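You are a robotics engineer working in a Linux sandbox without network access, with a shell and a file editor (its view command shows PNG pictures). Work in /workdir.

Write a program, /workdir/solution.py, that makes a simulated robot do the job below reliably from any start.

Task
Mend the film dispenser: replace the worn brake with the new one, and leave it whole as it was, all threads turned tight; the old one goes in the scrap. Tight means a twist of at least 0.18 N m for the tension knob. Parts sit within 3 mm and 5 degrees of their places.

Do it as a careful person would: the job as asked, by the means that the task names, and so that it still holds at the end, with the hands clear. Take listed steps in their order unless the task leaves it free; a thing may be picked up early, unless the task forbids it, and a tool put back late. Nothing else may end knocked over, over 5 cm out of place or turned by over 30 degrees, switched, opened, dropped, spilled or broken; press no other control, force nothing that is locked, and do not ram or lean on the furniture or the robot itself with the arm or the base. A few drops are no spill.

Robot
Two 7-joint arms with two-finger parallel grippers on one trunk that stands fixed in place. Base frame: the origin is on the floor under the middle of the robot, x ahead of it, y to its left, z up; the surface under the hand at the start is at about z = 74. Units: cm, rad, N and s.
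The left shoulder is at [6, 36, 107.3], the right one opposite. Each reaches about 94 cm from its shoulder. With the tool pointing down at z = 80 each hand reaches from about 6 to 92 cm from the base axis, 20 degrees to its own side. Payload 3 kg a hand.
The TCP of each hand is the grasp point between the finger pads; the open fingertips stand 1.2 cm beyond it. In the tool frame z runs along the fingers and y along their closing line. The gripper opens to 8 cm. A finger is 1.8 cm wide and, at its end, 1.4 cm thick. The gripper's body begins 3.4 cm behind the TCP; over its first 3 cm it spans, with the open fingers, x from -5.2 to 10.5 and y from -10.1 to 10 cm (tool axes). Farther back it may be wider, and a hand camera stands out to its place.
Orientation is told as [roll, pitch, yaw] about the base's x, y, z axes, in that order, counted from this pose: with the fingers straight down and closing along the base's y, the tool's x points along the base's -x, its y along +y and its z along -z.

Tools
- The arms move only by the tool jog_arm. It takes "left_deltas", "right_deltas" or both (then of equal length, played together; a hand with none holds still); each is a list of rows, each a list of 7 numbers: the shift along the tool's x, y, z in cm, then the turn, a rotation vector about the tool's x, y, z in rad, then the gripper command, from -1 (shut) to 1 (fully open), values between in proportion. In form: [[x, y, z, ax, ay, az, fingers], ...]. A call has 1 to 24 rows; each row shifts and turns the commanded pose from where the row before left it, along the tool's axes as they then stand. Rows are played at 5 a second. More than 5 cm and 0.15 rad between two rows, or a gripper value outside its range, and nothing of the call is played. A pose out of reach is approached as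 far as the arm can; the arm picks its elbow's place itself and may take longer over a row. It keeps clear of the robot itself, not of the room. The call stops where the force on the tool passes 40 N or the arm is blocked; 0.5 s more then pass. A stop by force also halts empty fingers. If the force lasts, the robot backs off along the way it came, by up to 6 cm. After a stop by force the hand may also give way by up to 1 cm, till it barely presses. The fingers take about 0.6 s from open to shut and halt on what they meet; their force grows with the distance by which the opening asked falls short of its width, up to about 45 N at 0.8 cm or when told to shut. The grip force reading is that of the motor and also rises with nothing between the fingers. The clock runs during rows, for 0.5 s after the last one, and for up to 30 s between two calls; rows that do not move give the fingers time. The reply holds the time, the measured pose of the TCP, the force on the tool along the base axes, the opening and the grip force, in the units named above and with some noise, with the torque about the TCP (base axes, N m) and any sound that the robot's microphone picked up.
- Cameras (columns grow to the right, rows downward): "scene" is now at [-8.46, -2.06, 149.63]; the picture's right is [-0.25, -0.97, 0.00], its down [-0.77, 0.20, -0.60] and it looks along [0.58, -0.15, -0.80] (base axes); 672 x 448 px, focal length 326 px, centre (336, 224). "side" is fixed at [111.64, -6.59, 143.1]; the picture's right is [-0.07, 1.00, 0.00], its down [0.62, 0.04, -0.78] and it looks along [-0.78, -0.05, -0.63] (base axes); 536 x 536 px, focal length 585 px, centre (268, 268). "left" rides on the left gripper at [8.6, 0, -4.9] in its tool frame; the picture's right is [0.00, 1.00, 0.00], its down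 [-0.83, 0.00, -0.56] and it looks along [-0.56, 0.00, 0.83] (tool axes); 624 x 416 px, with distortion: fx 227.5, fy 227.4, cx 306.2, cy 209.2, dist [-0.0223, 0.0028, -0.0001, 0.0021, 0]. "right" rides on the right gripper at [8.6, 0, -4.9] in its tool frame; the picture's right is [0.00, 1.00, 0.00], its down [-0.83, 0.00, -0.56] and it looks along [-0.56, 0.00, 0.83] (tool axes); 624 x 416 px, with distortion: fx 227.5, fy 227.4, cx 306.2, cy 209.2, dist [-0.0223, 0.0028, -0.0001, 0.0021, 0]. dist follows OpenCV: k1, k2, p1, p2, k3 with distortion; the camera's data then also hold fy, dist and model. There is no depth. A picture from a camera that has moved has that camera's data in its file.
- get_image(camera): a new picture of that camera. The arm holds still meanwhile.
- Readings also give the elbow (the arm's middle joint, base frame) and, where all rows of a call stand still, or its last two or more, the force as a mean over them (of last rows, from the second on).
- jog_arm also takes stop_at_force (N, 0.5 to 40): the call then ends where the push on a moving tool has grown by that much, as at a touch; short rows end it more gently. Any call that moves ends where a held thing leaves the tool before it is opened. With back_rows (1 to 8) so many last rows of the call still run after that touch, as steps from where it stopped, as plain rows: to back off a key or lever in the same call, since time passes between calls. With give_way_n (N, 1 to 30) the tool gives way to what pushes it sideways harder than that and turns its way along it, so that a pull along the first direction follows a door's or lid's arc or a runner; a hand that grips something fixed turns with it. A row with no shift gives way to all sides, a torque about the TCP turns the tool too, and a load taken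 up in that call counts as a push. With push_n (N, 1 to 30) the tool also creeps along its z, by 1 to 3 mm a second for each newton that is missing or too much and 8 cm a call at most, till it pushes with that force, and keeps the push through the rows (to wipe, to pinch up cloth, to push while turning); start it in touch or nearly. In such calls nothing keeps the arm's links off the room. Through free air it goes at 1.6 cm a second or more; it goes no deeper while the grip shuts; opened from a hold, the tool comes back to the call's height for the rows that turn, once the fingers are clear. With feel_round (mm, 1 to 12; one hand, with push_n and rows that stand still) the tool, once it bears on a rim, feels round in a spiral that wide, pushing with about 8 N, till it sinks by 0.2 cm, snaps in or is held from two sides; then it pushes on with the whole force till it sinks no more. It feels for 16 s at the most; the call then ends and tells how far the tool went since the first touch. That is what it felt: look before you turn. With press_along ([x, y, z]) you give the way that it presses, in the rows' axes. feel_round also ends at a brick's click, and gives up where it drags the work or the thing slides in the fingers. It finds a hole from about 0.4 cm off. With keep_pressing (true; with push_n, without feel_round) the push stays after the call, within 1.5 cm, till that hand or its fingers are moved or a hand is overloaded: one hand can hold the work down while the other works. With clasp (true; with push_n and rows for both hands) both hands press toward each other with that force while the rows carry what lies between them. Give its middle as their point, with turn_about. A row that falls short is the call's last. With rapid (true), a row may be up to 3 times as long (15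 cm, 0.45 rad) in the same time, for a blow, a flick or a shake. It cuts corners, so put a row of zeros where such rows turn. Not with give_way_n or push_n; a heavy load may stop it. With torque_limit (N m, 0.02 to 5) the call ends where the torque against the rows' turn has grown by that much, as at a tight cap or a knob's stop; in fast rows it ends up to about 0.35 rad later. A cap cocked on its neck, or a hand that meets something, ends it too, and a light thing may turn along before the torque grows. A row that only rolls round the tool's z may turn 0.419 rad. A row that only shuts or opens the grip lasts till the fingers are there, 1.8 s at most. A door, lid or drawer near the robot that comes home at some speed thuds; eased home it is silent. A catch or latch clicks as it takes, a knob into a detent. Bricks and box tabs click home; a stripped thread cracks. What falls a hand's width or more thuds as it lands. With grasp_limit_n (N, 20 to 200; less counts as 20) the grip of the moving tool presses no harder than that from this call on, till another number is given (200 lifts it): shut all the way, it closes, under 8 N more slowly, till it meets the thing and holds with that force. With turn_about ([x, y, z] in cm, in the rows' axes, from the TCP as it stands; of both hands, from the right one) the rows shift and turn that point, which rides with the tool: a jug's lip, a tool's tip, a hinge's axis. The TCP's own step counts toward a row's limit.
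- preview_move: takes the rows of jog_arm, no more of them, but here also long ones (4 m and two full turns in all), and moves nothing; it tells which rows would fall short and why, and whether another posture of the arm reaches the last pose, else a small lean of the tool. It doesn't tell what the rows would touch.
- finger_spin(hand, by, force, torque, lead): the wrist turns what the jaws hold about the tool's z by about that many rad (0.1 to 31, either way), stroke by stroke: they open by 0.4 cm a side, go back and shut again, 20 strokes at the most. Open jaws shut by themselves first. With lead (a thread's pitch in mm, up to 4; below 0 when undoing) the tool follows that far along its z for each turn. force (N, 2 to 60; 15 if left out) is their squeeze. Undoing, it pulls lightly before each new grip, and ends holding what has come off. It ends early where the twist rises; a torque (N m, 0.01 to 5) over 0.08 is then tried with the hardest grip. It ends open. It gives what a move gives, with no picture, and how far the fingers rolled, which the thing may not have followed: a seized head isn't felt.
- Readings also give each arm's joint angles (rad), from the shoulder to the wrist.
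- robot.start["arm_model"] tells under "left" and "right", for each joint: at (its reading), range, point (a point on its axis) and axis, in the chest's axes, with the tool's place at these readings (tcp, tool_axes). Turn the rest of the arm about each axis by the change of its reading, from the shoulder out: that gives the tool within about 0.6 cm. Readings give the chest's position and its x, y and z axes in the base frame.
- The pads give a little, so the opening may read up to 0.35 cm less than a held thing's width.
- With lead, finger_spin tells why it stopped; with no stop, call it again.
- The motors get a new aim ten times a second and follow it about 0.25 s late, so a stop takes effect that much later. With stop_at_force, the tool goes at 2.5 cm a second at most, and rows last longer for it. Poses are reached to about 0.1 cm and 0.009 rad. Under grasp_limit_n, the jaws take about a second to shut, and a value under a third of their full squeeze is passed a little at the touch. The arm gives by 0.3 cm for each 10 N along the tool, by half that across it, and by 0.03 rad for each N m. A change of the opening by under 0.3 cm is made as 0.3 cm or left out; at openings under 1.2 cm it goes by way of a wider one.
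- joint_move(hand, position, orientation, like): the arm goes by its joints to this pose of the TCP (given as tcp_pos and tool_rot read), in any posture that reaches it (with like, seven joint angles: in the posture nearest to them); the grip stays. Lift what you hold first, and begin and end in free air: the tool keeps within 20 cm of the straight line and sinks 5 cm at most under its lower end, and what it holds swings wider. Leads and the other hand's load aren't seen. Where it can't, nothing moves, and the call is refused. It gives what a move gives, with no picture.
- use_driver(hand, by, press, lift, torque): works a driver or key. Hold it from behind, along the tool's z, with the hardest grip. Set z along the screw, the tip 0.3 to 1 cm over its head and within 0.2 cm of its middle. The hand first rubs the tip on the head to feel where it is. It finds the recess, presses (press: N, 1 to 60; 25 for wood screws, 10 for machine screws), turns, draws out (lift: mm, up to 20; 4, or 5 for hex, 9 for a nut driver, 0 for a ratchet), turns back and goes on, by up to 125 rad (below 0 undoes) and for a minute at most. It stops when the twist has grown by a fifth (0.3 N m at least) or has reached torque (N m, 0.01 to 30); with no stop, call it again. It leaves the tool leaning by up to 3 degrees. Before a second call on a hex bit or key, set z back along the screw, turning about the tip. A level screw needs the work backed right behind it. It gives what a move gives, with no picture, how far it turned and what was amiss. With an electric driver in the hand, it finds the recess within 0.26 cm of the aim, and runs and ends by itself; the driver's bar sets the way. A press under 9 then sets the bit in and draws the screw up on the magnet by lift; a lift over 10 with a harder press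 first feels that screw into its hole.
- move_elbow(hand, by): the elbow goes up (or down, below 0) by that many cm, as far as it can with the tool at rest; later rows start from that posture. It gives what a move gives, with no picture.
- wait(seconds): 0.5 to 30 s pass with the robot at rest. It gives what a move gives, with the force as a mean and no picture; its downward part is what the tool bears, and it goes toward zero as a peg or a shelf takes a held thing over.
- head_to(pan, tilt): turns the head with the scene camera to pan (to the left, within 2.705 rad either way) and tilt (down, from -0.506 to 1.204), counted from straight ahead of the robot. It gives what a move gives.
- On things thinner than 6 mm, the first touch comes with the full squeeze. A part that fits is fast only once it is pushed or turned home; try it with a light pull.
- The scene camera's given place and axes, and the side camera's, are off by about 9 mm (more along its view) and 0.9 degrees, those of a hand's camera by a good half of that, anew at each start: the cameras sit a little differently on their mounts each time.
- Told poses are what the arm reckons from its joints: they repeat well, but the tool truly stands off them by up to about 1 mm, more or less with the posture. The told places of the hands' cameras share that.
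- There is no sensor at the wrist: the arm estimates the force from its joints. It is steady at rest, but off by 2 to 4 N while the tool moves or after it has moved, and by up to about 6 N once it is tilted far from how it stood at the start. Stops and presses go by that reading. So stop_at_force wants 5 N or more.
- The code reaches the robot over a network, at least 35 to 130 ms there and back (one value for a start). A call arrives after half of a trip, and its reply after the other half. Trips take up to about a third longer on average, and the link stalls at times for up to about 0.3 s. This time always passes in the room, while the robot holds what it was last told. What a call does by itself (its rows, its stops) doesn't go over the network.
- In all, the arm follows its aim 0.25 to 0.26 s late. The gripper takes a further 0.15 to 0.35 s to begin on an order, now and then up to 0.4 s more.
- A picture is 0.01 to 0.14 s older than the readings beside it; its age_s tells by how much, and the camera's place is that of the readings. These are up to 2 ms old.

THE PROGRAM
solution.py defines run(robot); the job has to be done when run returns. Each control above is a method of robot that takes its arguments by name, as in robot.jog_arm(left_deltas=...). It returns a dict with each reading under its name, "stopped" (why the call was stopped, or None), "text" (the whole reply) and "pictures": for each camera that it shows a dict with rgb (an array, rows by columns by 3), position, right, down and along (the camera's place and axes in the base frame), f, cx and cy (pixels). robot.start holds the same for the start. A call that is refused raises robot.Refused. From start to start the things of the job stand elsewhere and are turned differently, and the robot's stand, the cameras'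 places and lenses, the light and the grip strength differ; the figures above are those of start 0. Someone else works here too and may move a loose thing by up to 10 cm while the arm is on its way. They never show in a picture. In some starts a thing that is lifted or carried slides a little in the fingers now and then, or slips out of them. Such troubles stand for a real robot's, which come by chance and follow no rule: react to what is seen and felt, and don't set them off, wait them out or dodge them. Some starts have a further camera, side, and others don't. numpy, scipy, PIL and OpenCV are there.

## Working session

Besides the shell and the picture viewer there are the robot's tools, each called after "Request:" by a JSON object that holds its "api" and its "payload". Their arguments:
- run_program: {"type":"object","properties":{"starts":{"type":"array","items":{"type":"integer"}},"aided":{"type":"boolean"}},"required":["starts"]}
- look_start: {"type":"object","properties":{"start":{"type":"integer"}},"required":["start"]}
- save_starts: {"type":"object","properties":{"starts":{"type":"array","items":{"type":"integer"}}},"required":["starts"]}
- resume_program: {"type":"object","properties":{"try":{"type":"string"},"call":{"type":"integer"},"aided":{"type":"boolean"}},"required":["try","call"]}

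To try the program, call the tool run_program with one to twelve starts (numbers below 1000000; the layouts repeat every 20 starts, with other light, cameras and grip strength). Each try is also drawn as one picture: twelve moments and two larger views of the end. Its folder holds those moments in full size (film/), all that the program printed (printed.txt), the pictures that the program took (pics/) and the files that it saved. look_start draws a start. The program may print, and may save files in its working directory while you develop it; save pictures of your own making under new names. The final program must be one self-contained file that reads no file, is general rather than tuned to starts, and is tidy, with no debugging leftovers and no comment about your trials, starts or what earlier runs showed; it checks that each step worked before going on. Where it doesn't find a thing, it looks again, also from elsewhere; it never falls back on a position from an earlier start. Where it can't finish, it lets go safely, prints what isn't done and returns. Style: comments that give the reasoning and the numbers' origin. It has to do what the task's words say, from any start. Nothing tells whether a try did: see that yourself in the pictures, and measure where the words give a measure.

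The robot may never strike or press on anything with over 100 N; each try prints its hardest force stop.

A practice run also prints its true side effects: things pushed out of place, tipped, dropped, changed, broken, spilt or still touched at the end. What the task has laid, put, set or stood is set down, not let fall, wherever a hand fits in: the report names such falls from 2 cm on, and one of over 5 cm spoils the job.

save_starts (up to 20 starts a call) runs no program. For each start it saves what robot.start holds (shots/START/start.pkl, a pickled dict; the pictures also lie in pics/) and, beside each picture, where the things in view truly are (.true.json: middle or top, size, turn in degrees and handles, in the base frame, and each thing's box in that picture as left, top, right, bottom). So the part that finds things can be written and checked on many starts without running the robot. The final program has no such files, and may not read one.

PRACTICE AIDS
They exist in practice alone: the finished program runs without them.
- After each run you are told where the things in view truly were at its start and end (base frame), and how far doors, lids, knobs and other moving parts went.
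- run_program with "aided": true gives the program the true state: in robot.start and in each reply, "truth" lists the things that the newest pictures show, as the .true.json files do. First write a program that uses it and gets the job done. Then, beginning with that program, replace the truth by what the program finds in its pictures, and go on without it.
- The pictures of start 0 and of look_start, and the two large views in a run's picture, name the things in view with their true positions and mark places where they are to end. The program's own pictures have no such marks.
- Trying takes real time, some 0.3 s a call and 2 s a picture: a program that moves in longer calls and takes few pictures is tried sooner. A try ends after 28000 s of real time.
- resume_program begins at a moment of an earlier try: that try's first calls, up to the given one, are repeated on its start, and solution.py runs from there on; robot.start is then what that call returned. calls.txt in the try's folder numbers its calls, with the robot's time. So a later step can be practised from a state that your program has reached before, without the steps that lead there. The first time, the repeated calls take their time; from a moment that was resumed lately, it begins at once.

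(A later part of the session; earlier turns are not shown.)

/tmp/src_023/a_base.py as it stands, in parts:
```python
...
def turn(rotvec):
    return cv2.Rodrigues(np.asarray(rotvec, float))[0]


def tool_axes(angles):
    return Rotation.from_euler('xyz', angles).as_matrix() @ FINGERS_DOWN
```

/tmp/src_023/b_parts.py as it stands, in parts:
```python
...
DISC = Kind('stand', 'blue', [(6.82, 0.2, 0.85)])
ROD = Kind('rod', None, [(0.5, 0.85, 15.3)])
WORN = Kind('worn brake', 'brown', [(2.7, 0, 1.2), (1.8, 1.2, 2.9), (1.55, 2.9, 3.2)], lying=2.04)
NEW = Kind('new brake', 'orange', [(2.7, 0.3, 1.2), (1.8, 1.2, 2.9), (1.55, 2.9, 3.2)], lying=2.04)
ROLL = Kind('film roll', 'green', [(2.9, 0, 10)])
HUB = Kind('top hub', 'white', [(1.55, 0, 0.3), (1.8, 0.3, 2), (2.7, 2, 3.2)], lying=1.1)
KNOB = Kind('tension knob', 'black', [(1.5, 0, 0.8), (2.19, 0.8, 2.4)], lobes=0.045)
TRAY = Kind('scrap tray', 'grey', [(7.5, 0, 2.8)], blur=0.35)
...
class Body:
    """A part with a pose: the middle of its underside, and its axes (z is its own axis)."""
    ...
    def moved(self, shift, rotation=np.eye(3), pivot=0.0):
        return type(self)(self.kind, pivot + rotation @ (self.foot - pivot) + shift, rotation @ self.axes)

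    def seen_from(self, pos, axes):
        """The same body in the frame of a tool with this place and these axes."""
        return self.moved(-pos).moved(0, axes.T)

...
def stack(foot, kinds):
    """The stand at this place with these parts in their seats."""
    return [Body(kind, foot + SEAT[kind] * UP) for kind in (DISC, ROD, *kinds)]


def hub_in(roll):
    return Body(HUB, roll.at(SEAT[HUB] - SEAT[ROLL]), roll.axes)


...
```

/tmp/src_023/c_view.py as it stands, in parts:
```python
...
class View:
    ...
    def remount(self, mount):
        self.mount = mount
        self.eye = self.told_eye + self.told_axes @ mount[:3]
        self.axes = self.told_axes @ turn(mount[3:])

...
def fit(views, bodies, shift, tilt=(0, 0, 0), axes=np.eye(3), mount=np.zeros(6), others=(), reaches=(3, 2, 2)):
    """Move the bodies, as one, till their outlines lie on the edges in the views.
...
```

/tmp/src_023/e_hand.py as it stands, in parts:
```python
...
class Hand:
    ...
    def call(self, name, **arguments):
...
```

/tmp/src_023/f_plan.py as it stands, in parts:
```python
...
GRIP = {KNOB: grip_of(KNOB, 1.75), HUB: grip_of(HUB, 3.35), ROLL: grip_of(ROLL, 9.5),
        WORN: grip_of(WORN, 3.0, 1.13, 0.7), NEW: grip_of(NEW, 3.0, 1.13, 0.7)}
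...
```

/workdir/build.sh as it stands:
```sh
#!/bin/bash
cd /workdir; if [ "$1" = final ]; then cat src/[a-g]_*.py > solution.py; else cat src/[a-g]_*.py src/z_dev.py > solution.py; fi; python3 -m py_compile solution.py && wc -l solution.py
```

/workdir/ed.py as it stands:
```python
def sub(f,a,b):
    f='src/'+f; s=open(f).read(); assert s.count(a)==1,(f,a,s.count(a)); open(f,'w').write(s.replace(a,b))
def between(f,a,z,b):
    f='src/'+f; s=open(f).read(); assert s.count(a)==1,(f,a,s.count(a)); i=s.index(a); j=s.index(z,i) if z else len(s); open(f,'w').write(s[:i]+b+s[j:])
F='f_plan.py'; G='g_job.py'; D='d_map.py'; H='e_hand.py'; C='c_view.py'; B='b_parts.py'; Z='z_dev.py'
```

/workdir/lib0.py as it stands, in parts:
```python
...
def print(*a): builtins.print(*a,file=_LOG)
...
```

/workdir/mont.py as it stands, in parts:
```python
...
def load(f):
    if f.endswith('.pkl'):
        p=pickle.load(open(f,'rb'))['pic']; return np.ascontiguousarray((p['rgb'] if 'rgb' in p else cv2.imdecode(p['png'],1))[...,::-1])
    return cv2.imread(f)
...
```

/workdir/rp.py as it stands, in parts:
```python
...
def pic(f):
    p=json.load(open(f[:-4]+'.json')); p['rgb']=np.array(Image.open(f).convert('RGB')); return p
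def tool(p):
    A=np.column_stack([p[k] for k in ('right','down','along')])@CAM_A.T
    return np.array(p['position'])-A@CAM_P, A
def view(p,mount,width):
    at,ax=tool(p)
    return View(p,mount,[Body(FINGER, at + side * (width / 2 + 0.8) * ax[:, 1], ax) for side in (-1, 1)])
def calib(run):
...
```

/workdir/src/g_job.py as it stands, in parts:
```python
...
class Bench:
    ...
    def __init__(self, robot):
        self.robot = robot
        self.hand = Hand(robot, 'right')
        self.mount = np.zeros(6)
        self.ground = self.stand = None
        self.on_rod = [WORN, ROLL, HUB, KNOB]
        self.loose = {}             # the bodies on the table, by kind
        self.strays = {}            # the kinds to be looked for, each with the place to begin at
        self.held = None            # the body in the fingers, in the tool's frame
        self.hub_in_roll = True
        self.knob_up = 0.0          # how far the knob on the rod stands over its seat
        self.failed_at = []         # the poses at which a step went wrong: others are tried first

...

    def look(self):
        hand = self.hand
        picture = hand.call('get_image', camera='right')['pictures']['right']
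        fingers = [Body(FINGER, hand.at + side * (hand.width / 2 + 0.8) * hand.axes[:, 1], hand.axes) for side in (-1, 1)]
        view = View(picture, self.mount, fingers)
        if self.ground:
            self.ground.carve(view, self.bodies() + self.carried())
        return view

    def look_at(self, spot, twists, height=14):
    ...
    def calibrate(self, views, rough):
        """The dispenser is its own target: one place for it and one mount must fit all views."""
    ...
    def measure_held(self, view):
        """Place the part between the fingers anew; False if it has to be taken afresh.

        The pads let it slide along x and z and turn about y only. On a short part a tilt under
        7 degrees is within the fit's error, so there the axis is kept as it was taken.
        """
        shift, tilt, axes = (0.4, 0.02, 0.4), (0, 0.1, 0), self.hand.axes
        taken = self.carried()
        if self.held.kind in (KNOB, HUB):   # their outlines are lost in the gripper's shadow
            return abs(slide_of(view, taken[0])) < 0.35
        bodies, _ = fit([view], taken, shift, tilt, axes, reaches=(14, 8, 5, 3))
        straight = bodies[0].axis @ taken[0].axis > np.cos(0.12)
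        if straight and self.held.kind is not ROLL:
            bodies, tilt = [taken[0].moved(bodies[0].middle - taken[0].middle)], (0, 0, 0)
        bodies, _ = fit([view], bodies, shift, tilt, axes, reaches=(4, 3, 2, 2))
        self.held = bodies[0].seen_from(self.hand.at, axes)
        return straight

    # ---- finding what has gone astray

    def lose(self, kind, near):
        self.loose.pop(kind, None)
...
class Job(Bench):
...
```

```bash
cd /workdir && cat > t6.py <<'E'
from rp import *
d=pickle.load(open('runs/026_start1009/probe.pkl','rb'))
print({k:v for k,v in d.items() if k.startswith('right_')}); print([t for t in d.get('truth',[]) if 'new' in t['name']])
mount,stand=calib('runs/024_start1009')
at=np.array(d['right_tcp_pos']); ax=tool_axes(d['right_tool_rot']); w=d['right_gripper_width']
p0=pic('runs/024_start1009/pics/147_right.png'); print(tool(p0)[0]-at, np.abs(tool(p0)[1]-ax).max())
for p in (d['pictures']['right'],p0):
    v=view(p,mount,w); b=GRIP[NEW].moved(at,ax)
    out=[]
    for dx in (-.3,-.15,0,.15,.3):
      for dz in (-.2,0,.2):
        (r,),q=fit([v],[b.moved(ax@[dx,0,dz])],(0.4,0.02,0.4),(0,0.1,0),ax,reaches=(14,8,5,3))
        out.append('%4.1f'%(np.degrees(np.cross(b.axis,r.axis)@ax[:,1])))
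    print(*out)
E
python3 t6.py
```

```text
{'right_tcp_pos': [47.39, 5.1, 94.58], 'right_tool_rot': [-0.016, 1.128, 2.019], 'right_force': [-0.3, -1.9, 0.7], 'right_wrist_torque': [-0.01, 0.03, -0.03], 'right_gripper_width': 3.55, 'right_grasp_force': 35.0, 'right_joint angles': [0.829, 0.663, 0.298, 1.611, -0.979, 1.787, -0.625], 'right_elbow': [21.59, -15.49, 127.41]}
[{'name': 'new brake', 'centre': [47.8, 4.3, 93.0], 'size': [5.4, 5.4, 3.2], 'yaw': -3.0, 'tilt': 1, 'foot_top_z': [91.4, 94.7]}]
[-0.2  -0.1   0.11] 0.0014699456774504016
-3.6  0.2 -3.3 -3.1 -4.1 -4.1 -5.5 -3.8 -4.2 -4.4 -4.3 -4.1 -5.7 -8.0 -5.8
-3.9 -3.7 -3.8  0.1  0.5  0.1 -5.8 -0.0 -0.3 -4.6 -4.5 -4.5 -6.0 -7.7 -5.7
```

```bash
cd /workdir && cat > t7.py <<'E'
from dv import *
K={k.name:k for k in (DISC,ROD,WORN,NEW,ROLL,HUB,KNOB,TRAY)}
rng=np.random.default_rng(0)
for f in sorted(glob.glob('runs/02[1235]_start*/p*_seat.pkl')):
    v=load(f); h=v.d['state']['held']
    if h[0] not in ('new brake',): continue
    b=Body(K[h[0]],h[1],h[2]).moved(v.tcp,v.R); ax=v.R
    cam=(v.told_eye-v.tcp)@ax
    res=[]
    for sy in (0.02,0.2):
        o=[]
        for k in range(8):
            (r,),q=fit([v],[b.moved(ax@(rng.normal(size=3)*[.2,0,.2]))],(0.4,sy,0.4),(0,0.1,0),ax,reaches=(14,8,5,3))
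            o.append((np.degrees(np.cross(b.axis,r.axis)@ax[:,1]),q,(r.middle-v.tcp)@ax[:,1]))
        o=np.array(o); res.append('tilt %5.1f..%4.1f q %.2f y %5.2f'%(o[:,0].min(),o[:,0].max(),o[:,1].mean(),o[:,2].mean()))
    t=v.truth['new brake']
    print(f[5:22],cam,v.mount[0].round(2),np.degrees(v.mount[4]).round(2),'true y %5.2f t%d'%((np.array(t['centre'])-v.tcp)@ax[:,1],t['tilt']),*res,sep=' | ')
E
python3 t7.py
```

```text
021_start15/p123_ | [ 8.69  0.02 -4.77] | -0.23 | -0.14 | true y  0.00 t0 | tilt  -2.0.. 3.3 q 0.93 y  0.00 | tilt  -2.2.. 2.3 q 0.93 y  0.01
021_start17/p39_s | [ 8.63  0.17 -4.92] | 0.0 | -0.13 | true y  0.04 t0 | tilt  -4.0.. 1.5 q 0.80 y  0.03 | tilt  -2.4.. 1.9 q 0.92 y  0.13
021_start18/p21_s | [ 8.58  0.03 -4.65] | -0.05 | -0.1 | true y -0.02 t0 | tilt  -3.7..-2.8 q 0.93 y  0.02 | tilt  -3.4.. 1.7 q 0.95 y  0.09
021_start19/p24_s | [ 8.65  0.19 -4.93] | -0.08 | 0.25 | true y  0.12 t1 | tilt   2.4.. 4.7 q 0.64 y  0.02 | tilt  -2.2.. 1.5 q 0.93 y  0.18
021_start19/p25_s | [ 8.65  0.17 -4.92] | -0.08 | 0.25 | true y  0.11 t1 | tilt   0.4.. 2.2 q 0.83 y  0.06 | tilt  -3.6.. 0.1 q 0.94 y  0.14
022_start101/p17_ | [ 8.68  0.05 -4.85] | -0.01 | 0.1 | true y  0.10 t0 | tilt   2.3.. 3.8 q 0.94 y  0.01 | tilt  -0.0.. 3.6 q 0.87 y -0.02
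022_start102/p17_ | [ 8.53  0.09 -4.92] | -0.32 | 0.4 | true y  0.05 t0 | tilt   0.2.. 0.9 q 0.92 y  0.02 | tilt   0.1.. 3.1 q 0.94 y  0.08
022_start103/p44_ | [ 8.66 -0.05 -4.78] | 0.19 | -0.04 | true y  0.01 t0 | tilt  -1.3.. 1.4 q 0.93 y -0.01 | tilt  -3.5.. 1.9 q 0.96 y -0.03
022_start104/p19_ | [ 8.64 -0.11 -4.85] | -0.81 | -0.34 | true y  0.03 t0 | tilt   0.3.. 0.9 q 0.91 y -0.02 | tilt  -2.8..10.7 q 0.93 y -0.10
022_start104/p30_ | [ 8.63 -0.14 -4.86] | -0.81 | -0.34 | true y  0.00 t2 | tilt  -1.5.. 1.6 q 0.76 y -0.02 | tilt  -4.9.. 3.0 q 0.96 y -0.15
022_start105/p18_ | [ 8.63 -0.14 -4.97] | 0.34 | -0.18 | true y -0.04 t0 | tilt  -0.2.. 3.5 q 0.75 y -0.03 | tilt  -2.4.. 3.1 q 0.91 y -0.11
023_start107/p17_ | [ 8.62 -0.16 -4.87] | 0.04 | 0.3 | true y -0.05 t1 | tilt  -3.2.. 2.9 q 0.72 y -0.03 | tilt  -3.3.. 1.5 q 0.95 y -0.17
023_start108/p21_ | [ 8.56 -0.1  -5.  ] | -0.36 | 0.32 | true y -0.05 t0 | tilt  -0.5.. 1.5 q 0.87 y -0.01 | tilt  -2.9..-2.2 q 0.92 y -0.09
023_start109/p17_ | [ 8.59  0.03 -5.02] | -0.0 | -0.63 | true y -0.05 t0 | tilt  -5.5..-2.6 q 0.92 y  0.00 | tilt  -3.2.. 1.7 q 0.93 y  0.01
023_start111/p17_ | [ 8.6  -0.11 -5.03] | -0.26 | -0.09 | true y -0.00 t0 | tilt   0.6.. 1.2 q 0.84 y -0.02 | tilt  -1.9.. 2.6 q 0.93 y -0.10
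023_start111/p18_ | [ 8.6  -0.1  -5.01] | -0.26 | -0.09 | true y  0.01 t2 | tilt  -0.6..-0.1 q 0.91 y -0.03 | tilt  -0.7..-0.2 q 0.91 y -0.04
023_start112/p17_ | [ 8.71 -0.08 -4.78] | -0.3 | 0.7 | true y -0.07 t0 | tilt  -4.6.. 1.0 q 0.86 y -0.01 | tilt  -4.1.. 1.1 q 0.92 y -0.08
023_start115/p17_ | [ 8.61  0.11 -4.97] | 0.74 | 0.07 | true y -0.02 t0 | tilt  -5.8.. 1.0 q 0.87 y  0.02 | tilt  -4.9..-2.0 q 0.93 y  0.08
023_start116/p39_ | [ 8.54 -0.13 -5.01] | 0.26 | 0.09 | true y  0.02 t0 | tilt   0.1.. 1.6 q 0.88 y -0.02 | tilt  -2.0..-0.4 q 0.95 y -0.08
023_start120/p19_ | [ 8.62  0.17 -4.94] | 0.54 | -0.15 | true y  0.03 t2 | tilt  -3.5..-0.8 q 0.72 y  0.02 | tilt  -6.1..-3.4 q 0.91 y  0.19
023_start125/p17_ | [ 8.57  0.1  -5.  ] | 0.51 | 0.29 | true y -0.06 t0 | tilt   1.0.. 1.8 q 0.82 y  0.03 | tilt  -2.0.. 1.8 q 0.91 y  0.13
023_start125/p18_ | [ 8.58  0.09 -4.99] | 0.51 | 0.29 | true y -0.04 t0 | tilt   0.7.. 0.9 q 0.92 y  0.06 | tilt  -2.6.. 0.0 q 0.91 y  0.10
023_start126/p34_ | [ 8.56  0.13 -4.98] | 0.28 | 0.02 | true y  0.00 t0 | tilt  -6.0.. 0.5 q 0.69 y  0.02 | tilt  -6.7..-1.0 q 0.89 y  0.13
025_start1009/p17 | [ 8.6   0.14 -5.02] | -0.13 | 0.39 | true y  0.05 t0 | tilt  -8.2..-0.7 q 0.75 y  0.03 | tilt  -2.1.. 0.5 q 0.95 y  0.16
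```

```bash
cd /workdir && cat > t8.py <<'E'
from dv import *
for r in ('025_start1009','023_start107','023_start120'):
  print(r)
  for f in sorted(glob.glob('runs/%s/p*.pkl'%r))[:26]:
    d=pickle.load(open(f,'rb')); L=d['last']; p=d['pic']
    if 'dist' not in p: continue
    at=np.array(L['right_tcp_pos']); ax=tool_axes(L['right_tool_rot'])
    A=ax.T@np.column_stack([p[k] for k in ('right','down','along')])
    print('  ',f.split('/')[-1][:12].ljust(12),(np.array(p['position'])-at)@ax,'rot',np.degrees(Rotation.from_matrix(A).as_rotvec()),'pose',np.array(L['right_tool_rot']),p.get('age_s'))
E
python3 t8.py
```

```text
025_start1009
   p02_survey.p [ 8.69  0.07 -4.92] rot [-26.74 -26.91  87.12] pose [-0.   -0.    0.64] 0.05
   p03_survey.p [ 8.46 -0.05 -4.92] rot [-26.76 -26.79  87.24] pose [ 0.    0.   -2.84] 0.04
   p04_survey.p [ 8.5  -0.04 -4.93] rot [-26.74 -26.73  87.2 ] pose [ 0.    0.   -2.84] 0.052
   p05_survey.p [ 8.58  0.1  -4.93] rot [-26.76 -26.87  87.05] pose [ 0.   -0.    1.84] 0.025
   p06_survey.p [ 8.7 -0.1 -4.9] rot [-26.86 -26.86  87.03] pose [ 0.   -0.   -0.77] 0.025
   p07_survey.p [ 8.68 -0.1  -4.85] rot [-26.92 -26.74  87.15] pose [-0.    0.8  -0.86] 0.031
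   p08_survey.p [ 8.76  0.05 -4.9 ] rot [-26.87 -26.94  87.19] pose [-0.    0.    0.24] 0.026
   p09_approach [ 8.71  0.04 -4.92] rot [-26.83 -26.81  87.12] pose [ 0.01 -0.    0.19] 0.047
   p10_park.pkl [ 8.49 -0.06 -4.93] rot [-26.78 -26.77  87.17] pose [ 0.    0.   -2.69] 0.036
   p11_approach [ 8.51 -0.01 -4.89] rot [-26.81 -26.77  87.23] pose [-0.   -0.   -2.94] 0.029
   p12_park.pkl [ 8.43  0.02 -4.94] rot [-26.76 -26.77  87.19] pose [0.01 0.01 3.06] 0.038
   p13_approach [ 8.58  0.03 -5.03] rot [-26.81 -26.77  87.1 ] pose [-0.01  1.13  2.93] 0.052
   p14_scrap.pk [ 8.46 -0.01 -5.  ] rot [-26.9  -26.74  87.14] pose [-0.01  0.81 -3.04] 0.049
   p15_scrap.pk [ 8.5  -0.01 -5.01] rot [-26.84 -26.73  87.1 ] pose [ 0.01  0.8  -3.03] 0.029
   p16_approach [ 8.61  0.1  -4.98] rot [-26.82 -26.75  87.11] pose [-0.    1.13  1.9 ] 0.024
   p17_seat.pkl [ 8.6   0.14 -5.02] rot [-26.68 -26.85  87.1 ] pose [0.   1.13 2.03] 0.051
   p18_approach [ 8.54  0.12 -4.95] rot [-26.66 -26.85  87.15] pose [-0.01  0.01  2.02] 0.051
   p19_seat.pkl [ 8.53  0.16 -4.9 ] rot [-26.76 -26.86  87.03] pose [ 0.   -0.    2.03] 0.034
   p20_approach [ 8.49  0.14 -4.97] rot [-26.69 -26.76  87.11] pose [0.   0.   2.03] 0.049
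   p21_seat.pkl [ 8.43 -0.06 -4.98] rot [-26.72 -26.73  87.08] pose [ 0.    0.   -2.95] 0.035
   p22_approach [ 8.61  0.14 -4.9 ] rot [-26.76 -26.76  87.15] pose [-0.   -0.    1.64] 0.038
   p23_check.pk [ 8.72 -0.01 -4.92] rot [-26.75 -26.84  87.13] pose [ 0.01  0.   -0.07] 0.03
   p24_check.pk [ 8.45  0.06 -4.92] rot [-26.71 -26.77  87.29] pose [ 0.   -0.    2.82] 0.041
   p25_check.pk [ 8.66  0.1  -4.9 ] rot [-26.83 -26.85  87.17] pose [-0.    0.    0.89] 0.02
023_start107
   p02_survey.p [ 8.43  0.07 -4.99] rot [-26.87 -26.8   87.12] pose [-0.   -0.    0.73] 0.026
   p03_survey.p [ 8.72 -0.03 -4.91] rot [-26.69 -26.92  87.2 ] pose [ 0.    0.   -2.75] 0.043
   p04_survey.p [ 8.72 -0.08 -4.94] rot [-26.68 -26.77  87.05] pose [ 0.   -0.   -2.76] 0.051
   p05_survey.p [ 8.49 -0.11 -4.92] rot [-26.82 -26.83  87.06] pose [0.   0.   1.92] 0.046
   p06_survey.p [ 8.61  0.1  -4.96] rot [-26.84 -26.68  87.02] pose [ 0.    0.   -0.68] 0.039
   p07_survey.p [ 8.69  0.14 -4.89] rot [-26.81 -26.8   87.09] pose [ 0.    0.8  -0.77] 0.051
   p08_survey.p [ 8.52  0.08 -4.95] rot [-26.88 -26.81  87.16] pose [-0.    0.01  0.33] 0.035
   p09_approach [ 8.47  0.07 -4.93] rot [-26.9  -26.79  87.05] pose [ 0.   -0.01  0.29] 0.039
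   p10_park.pkl [ 8.71 -0.12 -4.96] rot [-26.75 -26.8   87.07] pose [ 0.   -0.   -2.96] 0.055
   p11_approach [ 8.71 -0.13 -4.92] rot [-26.77 -26.78  87.13] pose [-0.01  0.   -2.98] 0.042
   p12_park.pkl [ 8.66 -0.09 -4.91] rot [-26.7  -26.86  87.12] pose [ 0.    0.   -2.96] 0.039
   p13_approach [ 8.64 -0.14 -4.94] rot [-26.87 -26.68  87.23] pose [-0.01  1.13  2.77] 0.056
   p14_scrap.pk [ 8.68  0.11 -4.89] rot [-26.8  -26.78  87.08] pose [ 0.    0.8  -0.89] 0.035
   p15_scrap.pk [ 8.66  0.14 -4.88] rot [-26.77 -26.73  87.08] pose [-0.    0.8  -0.89] 0.041
   p16_approach [ 8.62 -0.15 -4.87] rot [-26.89 -26.93  87.07] pose [0.01 1.13 2.94] 0.027
   p17_seat.pkl [ 8.62 -0.16 -4.87] rot [-26.8  -26.84  87.12] pose [0.01 1.13 2.79] 0.041
   p18_approach [ 8.62 -0.14 -4.91] rot [-26.8  -26.79  87.07] pose [-0.    0.    2.79] 0.057
   p19_seat.pkl [ 8.6  -0.14 -4.96] rot [-26.72 -26.79  87.06] pose [0.   0.   2.79] 0.057
   p20_approach [ 8.67 -0.15 -4.91] rot [-26.71 -26.86  87.09] pose [ 0.   -0.    3.06] 0.044
   p21_seat.pkl [ 8.7  -0.15 -4.91] rot [-26.78 -26.8   87.03] pose [-0.    0.   -2.85] 0.025
   p22_approach [ 8.48 -0.1  -4.93] rot [-26.81 -26.85  87.08] pose [0.   0.   1.73] 0.047
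   p23_check.pk [ 8.52  0.15 -4.92] rot [-26.84 -26.83  87.18] pose [0.   0.01 0.03] 0.038
   p24_check.pk [ 8.64 -0.13 -4.93] rot [-26.73 -26.86  87.1 ] pose [0.   0.   2.91] 0.044
   p25_check.pk [ 8.45  0.03 -4.94] rot [-26.84 -26.89  87.09] pose [ 0.   -0.    0.95] 0.05
023_start120
   p02_survey.p [ 8.71  0.02 -4.92] rot [-26.78 -26.66  87.2 ] pose [-0.   -0.    0.58] 0.019
   p03_survey.p [ 8.5   0.06 -4.92] rot [-26.78 -26.85  87.3 ] pose [ 0.   0.  -2.9] 0.041
   p04_survey.p [ 8.51  0.   -4.96] rot [-26.81 -26.78  87.07] pose [ 0.   0.  -2.9] 0.032
   p05_survey.p [ 8.62  0.15 -4.93] rot [-26.84 -26.72  87.06] pose [0.   0.   1.78] 0.022
   p06_survey.p [ 8.66 -0.15 -4.96] rot [-26.77 -26.74  86.93] pose [ 0.   -0.   -0.82] 0.021
   p07_survey.p [ 8.68 -0.11 -4.89] rot [-26.82 -26.83  87.14] pose [-0.    0.8  -0.92] 0.037
   p08_survey.p [ 8.73 -0.03 -4.95] rot [-26.72 -26.79  87.1 ] pose [0.   0.   0.18] 0.038
   p09_approach [ 8.74 -0.05 -4.91] rot [-26.77 -26.79  87.03] pose [0.   0.   0.13] 0.025
   p10_inspect. [ 8.46 -0.01 -4.93] rot [-26.78 -26.83  87.18] pose [-0.   -0.   -2.68] 0.044
   p11_inspect. [ 8.62  0.1  -4.93] rot [-26.8  -26.7   86.93] pose [0.   0.   1.75] 0.039
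   p12_inspect. [ 8.69 -0.06 -4.94] rot [-26.79 -26.77  87.06] pose [-0.   -0.01 -0.06] 0.04
   p13_approach [ 8.72 -0.05 -4.92] rot [-26.77 -26.78  87.  ] pose [0. 0. 0.] 0.018
   p14_park.pkl [ 8.72 -0.06 -4.93] rot [-26.75 -26.74  87.11] pose [0.   0.   0.02] 0.045
   p15_approach [ 8.64  0.12 -5.04] rot [-26.91 -26.76  87.14] pose [-0.    1.13  2.37] 0.047
   p16_scrap.pk [ 8.52  0.06 -5.01] rot [-26.87 -26.92  87.02] pose [0.   0.8  3.06] 0.023
   p17_scrap.pk [ 8.54  0.02 -5.  ] rot [-26.79 -26.82  87.04] pose [ 0.    0.8  -3.09] 0.032
   p18_approach [ 8.68 -0.03 -4.81] rot [-26.84 -26.88  87.11] pose [ 0.    1.14 -0.2 ] 0.02
   p19_seat.pkl [ 8.62  0.17 -4.94] rot [-26.9  -26.79  87.06] pose [0.01 1.12 2.37] 0.044
   p20_approach [ 8.53  0.11 -4.89] rot [-26.84 -26.73  87.16] pose [-0.    0.    2.38] 0.049
   p21_seat.pkl [ 8.54  0.09 -4.91] rot [-26.93 -26.69  87.12] pose [-0.   -0.    2.36] 0.041
   p22_approach [ 8.65  0.07 -4.92] rot [-26.78 -26.78  87.15] pose [0.   0.01 1.76] 0.047
   p23_inspect. [ 8.62  0.13 -4.91] rot [-26.79 -26.83  87.14] pose [-0.   -0.    1.76] 0.035
   p24_inspect. [ 8.51 -0.06 -4.92] rot [-26.85 -26.86  87.07] pose [ 0.   -0.   -2.69] 0.019
   p25_inspect. [ 8.72 -0.07 -4.95] rot [-26.71 -26.77  86.98] pose [ 0.   -0.   -0.07] 0.033
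   p26_approach [ 8.72 -0.07 -4.97] rot [-26.76 -26.73  87.1 ] pose [-0.    0.   -0.06] 0.037
```

```bash
cd /workdir && cat > t9.py <<'E'
from dv import *
K={k.name:k for k in (DISC,ROD,WORN,NEW,ROLL,HUB,KNOB,TRAY)}
rng=np.random.default_rng(0)
def ld(f,mount,cam):
    v=load(f,mount)
    if cam is not None:
        v.told_eye=v.tcp+v.R@cam; v.remount(mount)
    return v
import functools
_fit=fit
for r in sorted(glob.glob('runs/02[35]_start*')):
    fs=sorted(glob.glob(r+'/p0[2-8]_survey.pkl'))
    for mode in (0,1):
        v0=load(fs[0]); cam=(v0.told_eye-v0.tcp)@v0.R if mode else None
        views=[ld(f,np.zeros(6),cam) for f in fs]
        true=np.array(views[-1].truth['film dispenser stand']['centre'])-[0,0,7.65]
        j=Job.__new__(Job); j.calibrate(views,true*[1,1,0]+[.5,.5,74])
        q=fit(views,stack(j.stand,[ROLL,HUB]),(.1,.1,.1))[1]
        line='%s %d stand err %s q %.3f'%(r[5:],mode,j.stand-true,q)
        for f in sorted(glob.glob(r+'/p*_seat.pkl')):
            v=ld(f,j.mount,cam); h=v.d['state']['held']
            if h[0] not in ('new brake','film roll'): continue
            k=K[h[0]]; b=GRIP[k].moved(v.tcp,v.R); ax=v.R; o=[]
            for n in range(8):
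                bs=[b.moved(ax@(rng.normal(size=3)*[.2,0,.2]))]
                if k is ROLL: bs.append(hub_in(bs[0]))
                rs,q=fit([v],bs,(0.4,.02,0.4),(0,0.1,0),ax,reaches=(14,8,5,3))
                o.append((np.degrees(np.cross(b.axis,rs[0].axis)@ax[:,1]),q))
            y=(fit([v],rs,(.4,.3,.4),(0,.1,0),ax,reaches=(5,3,2))[0][0].at(k.height)-v.tcp)@ax[:,1]
            o=np.array(o); line+=' | %s %4.1f..%4.1f q%.2f y%5.2f'%(k.name[:3],o[:,0].min(),o[:,0].max(),o[:,1].mean(),y)
        print(line[:200])
E
python3 t9.py
```

```text
023_start107 0 stand err [0.08 0.18 0.05] q 0.834 | new -3.7.. 3.6 q0.73 y-0.16 | fil -2.0..-0.8 q0.73 y-0.14
023_start107 1 stand err [-0.    0.07 -0.05] q 0.828 | new -3.5.. 3.8 q0.95 y-0.01 | fil -1.0..-0.9 q0.79 y-0.01
023_start108 0 stand err [-0.09  0.05  0.  ] q 0.774 | new -0.3.. 1.6 q0.84 y-0.09 | fil -0.5..-0.5 q0.77 y-0.04
023_start108 1 stand err [-0.   -0.06 -0.02] q 0.765 | new -3.3..-3.0 q0.94 y 0.00 | fil -0.6..-0.6 q0.74 y 0.06
023_start109 0 stand err [-0.03 -0.01 -0.01] q 0.822 | new -3.3.. 2.8 q0.92 y 0.01 | fil -0.7..-0.7 q0.81 y 0.04
023_start109 1 stand err [ 0.05 -0.06  0.03] q 0.819 | new -2.7..-1.2 q0.94 y-0.04 | fil -0.7.. 0.9 q0.79 y-0.03
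023_start111 0 stand err [-0.02  0.12  0.04] q 0.801 | new  0.3.. 2.1 q0.85 y-0.10 | new -1.8..-0.8 q0.91 y-0.03 | fil -0.6..-0.6 q0.81 y-0.13
023_start111 1 stand err [ 0.02 -0.02  0.04] q 0.807 | new  1.9.. 2.7 q0.93 y 0.03 | new -1.8.. 0.7 q0.85 y 0.08 | fil -0.7..-0.7 q0.84 y 0.01
023_start112 0 stand err [ 0.21 -0.1  -0.01] q 0.782 | new -6.1.. 0.9 q0.84 y-0.10 | fil -0.6..-0.6 q0.82 y-0.03
023_start112 1 stand err [ 0.08 -0.04 -0.06] q 0.775 | new -4.5..-2.5 q0.93 y-0.02 | fil -0.6..-0.6 q0.82 y-0.00
023_start115 0 stand err [-0.11 -0.08  0.01] q 0.793 | new -6.2.. 1.4 q0.86 y 0.09 | fil -0.2..-0.1 q0.80 y 0.11
023_start115 1 stand err [ 0.02 -0.03 -0.01] q 0.801 | new -3.8..-1.8 q0.94 y 0.02 | fil -0.3..-0.2 q0.83 y 0.01
023_start116 0 stand err [ 0.13  0.05 -0.04] q 0.796 | new  0.1.. 0.8 q0.87 y-0.08 | fil -0.1..-0.1 q0.79 y-0.10
023_start116 1 stand err [ 0.01 -0.02  0.06] q 0.770 | new  0.7.. 3.2 q0.93 y 0.02 | fil -0.2..-0.2 q0.80 y 0.03
023_start120 0 stand err [-0.15 -0.08 -0.  ] q 0.826 | new -2.9..-0.4 q0.73 y 0.18 | fil  0.1.. 0.1 q0.80 y 0.11
023_start120 1 stand err [-0.03 -0.04 -0.08] q 0.824 | new -5.9..-3.0 q0.94 y 0.03 | fil -0.1..-0.0 q0.85 y 0.02
023_start125 0 stand err [-0.09  0.12 -0.07] q 0.801 | new  1.2.. 2.0 q0.82 y 0.09 | new  0.4.. 1.4 q0.87 y 0.10 | fil -1.1..-1.1 q0.71 y 0.15
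023_start125 1 stand err [-0.02 -0.02 -0.03] q 0.794 | new -2.4..-0.3 q0.90 y 0.01 | new -2.3..-1.2 q0.91 y 0.01 | fil -1.2..-1.1 q0.78 y 0.02
023_start126 0 stand err [-0.1  -0.    0.07] q 0.789 | new -6.0.. 3.8 q0.74 y 0.15 | fil -0.9.. 0.5 q0.71 y-0.08
023_start126 1 stand err [ 0.04 -0.05  0.05] q 0.793 | new -2.1.. 8.3 q0.92 y 0.02 | fil -0.9.. 0.7 q0.74 y-0.00
025_start1009 0 stand err [-0.07  0.01  0.03] q 0.824 | new -7.7.. 0.3 q0.74 y 0.15 | fil -1.2..-0.9 q0.79 y 0.15
025_start1009 1 stand err [0.07 0.   0.03] q 0.816 | new -2.6..-1.9 q0.98 y 0.01 | fil -1.1..-1.1 q0.87 y-0.01
```

```bash
cd /workdir && cat > t10.py <<'E'
from dv import *
K={k.name:k for k in (DISC,ROD,WORN,NEW,ROLL,HUB,KNOB,TRAY)}
rng=np.random.default_rng(0)
def ld(f,mount,cam):
    v=load(f,mount); v.told_eye=v.tcp+v.R@cam; v.remount(mount); return v
for r in sorted(glob.glob('runs/02[235]_start*')):
    fs=sorted(glob.glob(r+'/p0[2-8]_survey.pkl'))
    v0=load(fs[0]); cam=(v0.told_eye-v0.tcp)@v0.R
    if not os.path.exists(r+'/cal1.pkl'):
        views=[ld(f,np.zeros(6),cam) for f in fs]
        true=np.array(views[-1].truth['film dispenser stand']['centre'])-[0,0,7.65]
        j=Job.__new__(Job); j.calibrate(views,true*[1,1,0]+[.5,.5,74]); pickle.dump(j.mount,open(r+'/cal1.pkl','wb'))
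    mount=pickle.load(open(r+'/cal1.pkl','rb'))
    for f in sorted(glob.glob(r+'/p*_seat.pkl')):
        v=ld(f,mount,cam); h=v.d['state']['held']
        if h[0]!='new brake': continue
        b=GRIP[NEW].moved(v.tcp,v.R); ax=v.R; line=f[5:22]+' t%d'%v.truth['new brake']['tilt']
        for t in (-20,-12,-8,-4,0,4,8,12,20):
            b0=b.moved(ax@(rng.normal(size=3)*[.2,0,.2]),turn(ax[:,1]*np.radians(t)),b.at(2.5))
            rs,q=fit([v],[b0],(0.4,.02,0.4),(0,0.1,0),ax,reaches=(14,8,5,3))
            a=np.degrees(np.cross(b0.axis,rs[0].axis)@ax[:,1])
            _,q1=fit([v],rs,(0.4,.02,0.4),(0,0.1,0),ax,reaches=(4,3,2,2))
            _,q0=fit([v],[b0.moved(rs[0].middle-b0.middle)],(0.4,.02,0.4),(0,0,0),ax,reaches=(4,3,2,2))
            line+=' | %3.0f %.2f %.2f'%(a,q1,q0)
        print(line)
E
python3 t10.py
```

```text
022_start101/p17_ t0 |   5 0.68 0.71 |   3 0.80 0.75 |   6 0.92 0.76 |   3 0.93 0.84 |   1 0.91 0.88 |  -2 0.91 0.93 |  -5 0.95 0.85 |  -8 0.93 0.80 | -14 0.93 0.68
022_start102/p17_ t0 |   4 0.54 0.53 |  -3 0.59 0.54 |   7 0.93 0.84 |   6 0.94 0.82 |   2 0.94 0.91 |  -1 0.94 0.95 |  -5 0.96 0.91 |  -8 0.96 0.86 | -13 0.97 0.76
022_start103/p44_ t0 |  12 0.93 0.70 |   6 0.92 0.72 |   4 0.92 0.75 |   0 0.92 0.92 |  -4 0.91 0.93 |  -5 0.92 0.87 |   1 0.69 0.70 |  -6 0.68 0.71 |  -2 0.81 0.81
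022_start104/p19_ t0 |   9 0.59 0.58 |   9 0.94 0.72 |   5 0.95 0.75 |   2 0.95 0.89 |  -2 0.94 0.87 |  -4 0.94 0.98 | -10 0.95 0.88 | -10 0.65 0.50 |  -4 0.70 0.72
022_start104/p30_ t2 |   3 0.23 0.25 |   7 0.94 0.72 |   3 0.94 0.81 |  -1 0.94 0.93 |  -2 0.95 0.93 |  -2 0.98 0.87 |  -9 0.95 0.82 | -10 0.98 0.83 |   0 0.69 0.69
022_start105/p18_ t0 |  14 0.84 0.62 |   0 0.79 0.77 |   3 0.85 0.80 |   7 0.98 0.90 |  -3 0.92 0.88 |  -0 0.92 0.98 |  -4 0.99 0.92 | -15 0.93 0.23 | -17 0.98 0.79
023_start107/p17_ t1 |  13 0.81 0.60 |   1 0.58 0.58 |   4 0.92 0.82 |   0 0.92 0.93 |  -3 0.92 0.88 |  -7 0.92 0.93 | -11 0.92 0.90 | -15 0.92 0.83 | -22 0.92 0.39
023_start108/p21_ t0 |  -1 0.44 0.43 |   8 0.89 0.59 |   5 0.90 0.79 |   1 0.91 0.86 |  -3 0.89 0.83 |  -7 0.90 0.88 | -10 0.90 0.91 | -15 0.89 0.85 |   1 0.80 0.82
023_start109/p17_ t0 |  -1 0.29 0.29 |   2 0.52 0.56 |   6 0.89 0.72 |   2 0.89 0.84 |  -2 0.89 0.87 |  -6 0.87 0.85 |  -4 0.87 0.84 |  -9 0.88 0.77 |   5 0.72 0.71
023_start111/p17_ t0 |   5 0.66 0.72 |  -1 0.62 0.48 |   6 0.90 0.79 |   2 0.92 0.86 |  -2 0.90 0.93 |  -1 0.95 0.94 |  -5 0.95 0.88 | -13 0.92 0.73 | -24 0.85 0.28
023_start111/p18_ t2 |  -0 0.71 0.71 |  -0 0.63 0.49 |   8 0.82 0.78 |   2 0.80 0.82 |   8 0.50 0.32 |  -3 0.83 0.79 | -12 0.77 0.84 |  -8 0.78 0.75 | -23 0.78 0.29
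023_start112/p17_ t0 |  10 0.79 0.61 |   7 0.90 0.74 |   3 0.90 0.81 |  -1 0.90 0.91 |  -4 0.90 0.91 |  -6 0.81 0.74 | -12 0.89 0.89 | -17 0.80 0.75 |   2 0.81 0.85
023_start115/p17_ t0 |   9 0.80 0.56 |   5 0.88 0.76 |   4 0.88 0.82 |   1 0.92 0.90 |  -2 0.90 0.92 |  -1 0.90 0.94 |  -4 0.90 0.83 |  -7 0.94 0.77 | -11 0.94 0.79
023_start116/p39_ t0 |  -5 0.63 0.64 |   9 0.90 0.64 |   4 0.86 0.81 |   3 0.89 0.81 |   3 0.96 0.91 |  -0 0.96 0.95 |  -4 0.94 0.92 |  -8 0.94 0.90 |  -7 0.54 0.64
023_start120/p19_ t2 |  -3 0.63 0.63 |   6 0.87 0.61 |   2 0.87 0.85 |   1 0.91 0.93 |  -3 0.92 0.90 |  -7 0.91 0.94 | -11 0.91 0.85 | -18 0.87 0.25 |  -2 0.78 0.78
023_start125/p17_ t0 |  12 0.86 0.59 |  10 0.88 0.60 |  -4 0.57 0.42 |   2 0.88 0.85 |  -2 0.88 0.85 |  -6 0.88 0.93 |  -9 0.90 0.89 | -10 0.86 0.87 | -13 0.97 0.84
023_start125/p18_ t0 |  12 0.85 0.58 |   5 0.85 0.76 |   6 0.87 0.85 |   2 0.88 0.85 |  -2 0.88 0.85 |  -6 0.88 0.98 | -10 0.87 0.88 | -14 0.88 0.86 | -15 0.98 0.84
023_start126/p34_ t0 |   1 0.54 0.51 |   0 0.50 0.52 |   3 0.46 0.41 |  12 0.54 0.39 |  -2 0.95 0.91 |  -0 0.92 0.89 | -10 0.95 0.85 |  -8 0.92 0.83 | -15 0.90 0.69
025_start1009/p17 t0 |  11 0.82 0.65 |   7 0.97 0.77 |   3 0.96 0.82 |   2 0.97 0.92 |  -2 0.97 0.91 |  -6 0.97 0.95 |  -7 0.96 0.87 | -12 0.96 0.79 |   1 0.83 0.83
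```

```bash
cd /workdir && python3 - <<'E'
from ed import *
sub(G,"""        self.mount = np.zeros(6)
        self.ground""","""        self.camera = None          # the told place of the hand's camera, in the tool's frame
        self.mount = np.zeros(6)
        self.ground""")
sub(G,"""    def look(self):
        hand = self.hand
        picture = hand.call('get_image', camera='right')['pictures']['right']
""","""    def look(self):
        \"\"\"A view from the hand. The told places of camera and TCP can disagree by a millimetre or
        two; since the arm goes by the TCP, the camera is placed from that.\"\"\"
        hand = self.hand
        picture = hand.call('get_image', camera='right')['pictures']['right']
        if self.camera is None:
            self.camera = (picture['position'] - hand.at) @ hand.axes
        picture = dict(picture, position=hand.at + hand.axes @ self.camera)
""")
sub(G,"""        The pads let it slide along x and z and turn about y only. On a short part a tilt under
        7 degrees is within the fit's error, so there the axis is kept as it was taken.
        \"\"\"
        shift, tilt, axes = (0.4, 0.02, 0.4), (0, 0.1, 0), self.hand.axes
""","""        The pads let it slide along x and z and turn about y only. A brake is so short that its
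        tilt hardly shows: that counts only from 7 degrees on, and if it fits clearly better.
        \"\"\"
        shift, tilt, axes, fine = (0.4, 0.02, 0.4), (0, 0.1, 0), self.hand.axes, (4, 3, 2, 2)
""")
sub(G,"""        bodies, _ = fit([view], taken, shift, tilt, axes, reaches=(14, 8, 5, 3))
        straight = bodies[0].axis @ taken[0].axis > np.cos(0.12)
        if straight and self.held.kind is not ROLL:
            bodies, tilt = [taken[0].moved(bodies[0].middle - taken[0].middle)], (0, 0, 0)
        bodies, _ = fit([view], bodies, shift, tilt, axes, reaches=(4, 3, 2, 2))
        self.held = bodies[0].seen_from(self.hand.at, axes)
        return straight
""","""        bodies, _ = fit([view], taken, shift, tilt, axes, reaches=(14, 8, 5, 3))
        (part, *_), quality = fit([view], bodies, shift, tilt, axes, reaches=fine)
        straight = part.axis @ taken[0].axis > np.cos(0.12)
        if part.kind is not ROLL:
            slid = [taken[0].moved(part.middle - taken[0].middle)]
            (slid,), rival = fit([view], slid, shift, axes=axes, reaches=fine)
            if straight or rival > quality - 0.1:
                part, straight = slid, True
        self.held = part.seen_from(self.hand.at, axes)
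        return straight
""")
E
./build.sh; cat summ.py | head -40
```

```text
1681 solution.py
import sys,glob,re
W=int(sys.argv[2]) if len(sys.argv)>2 else 130
for d in sorted(glob.glob(f'runs/{sys.argv[1]}_start*'),key=lambda x:int(x.split('start')[1])):
    L=open(d+'/log.txt').read().split('\n'); print('==',d[5:],[x[:40] for x in open(d+'/printed.txt').read().strip().split('\n')[-2:]])
    step='';rel=None;tw=[];low=0;seats=0;n=0
    for l in L:
        if l.startswith('>'): step=l; rel=None if 'take' in l else rel
        if '= nudge' in l: tw.append(l.split()[-1])
        if re.search(r'pic \d+ seat',l): seats+=1
        m=re.search(r'rel (\S+) (\S+) (\S+) t(\d+)',l)
        show=l.startswith(('!!','Traceback')) and 'Dropped' not in l or (l.startswith('=') and ('False' in l or l.split()[1] in('inspect','has_fallen_home','sort_out_hub'))) or 'heard' in l or 'stopped' in l and 'STOP-F' not in l and 'twist at' not in l or 'leant' in l
        i=re.match(r'= inspect at (.*?) score (\S+) \[(\S+ \S+).*ERR \D*(.*)',l)
        if i:
            if float(i[2])<.22: low+=1; continue
            l='insp(%d low) %s s %s [%s] err %s'%(low,*i.groups()); low=0
        c=re.search(r'travel cost (\S+)',l)
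        if c and float(c[1])>.8 and 'recover' not in step and 'check' not in step: show=True
        if m:
            r=[float(x) for x in m.groups()[:3]]
            if rel and max(abs(a-b) for a,b in zip(r,rel))>.35 and float(re.search(r' w (\S+) (\d+)',l)[2])>5: show=True; l='SLIDE %s > %s '%(rel,r)+l.split()[0]
            rel=r
        l=re.sub(r'stopped in row \d+ \(right hand\): ','',l); l=re.sub(r'; the comm.*| \(the read.*','',l)
        if show:
            n+=1
            if n<26: print('  ',' '.join(step[2:].split()),':',' '.join(re.sub(r'\| .*? w ','w ',l.strip()).split())[:W])
    print('   seats',seats,'low',low,'lines',n,'twists',*tw)
```

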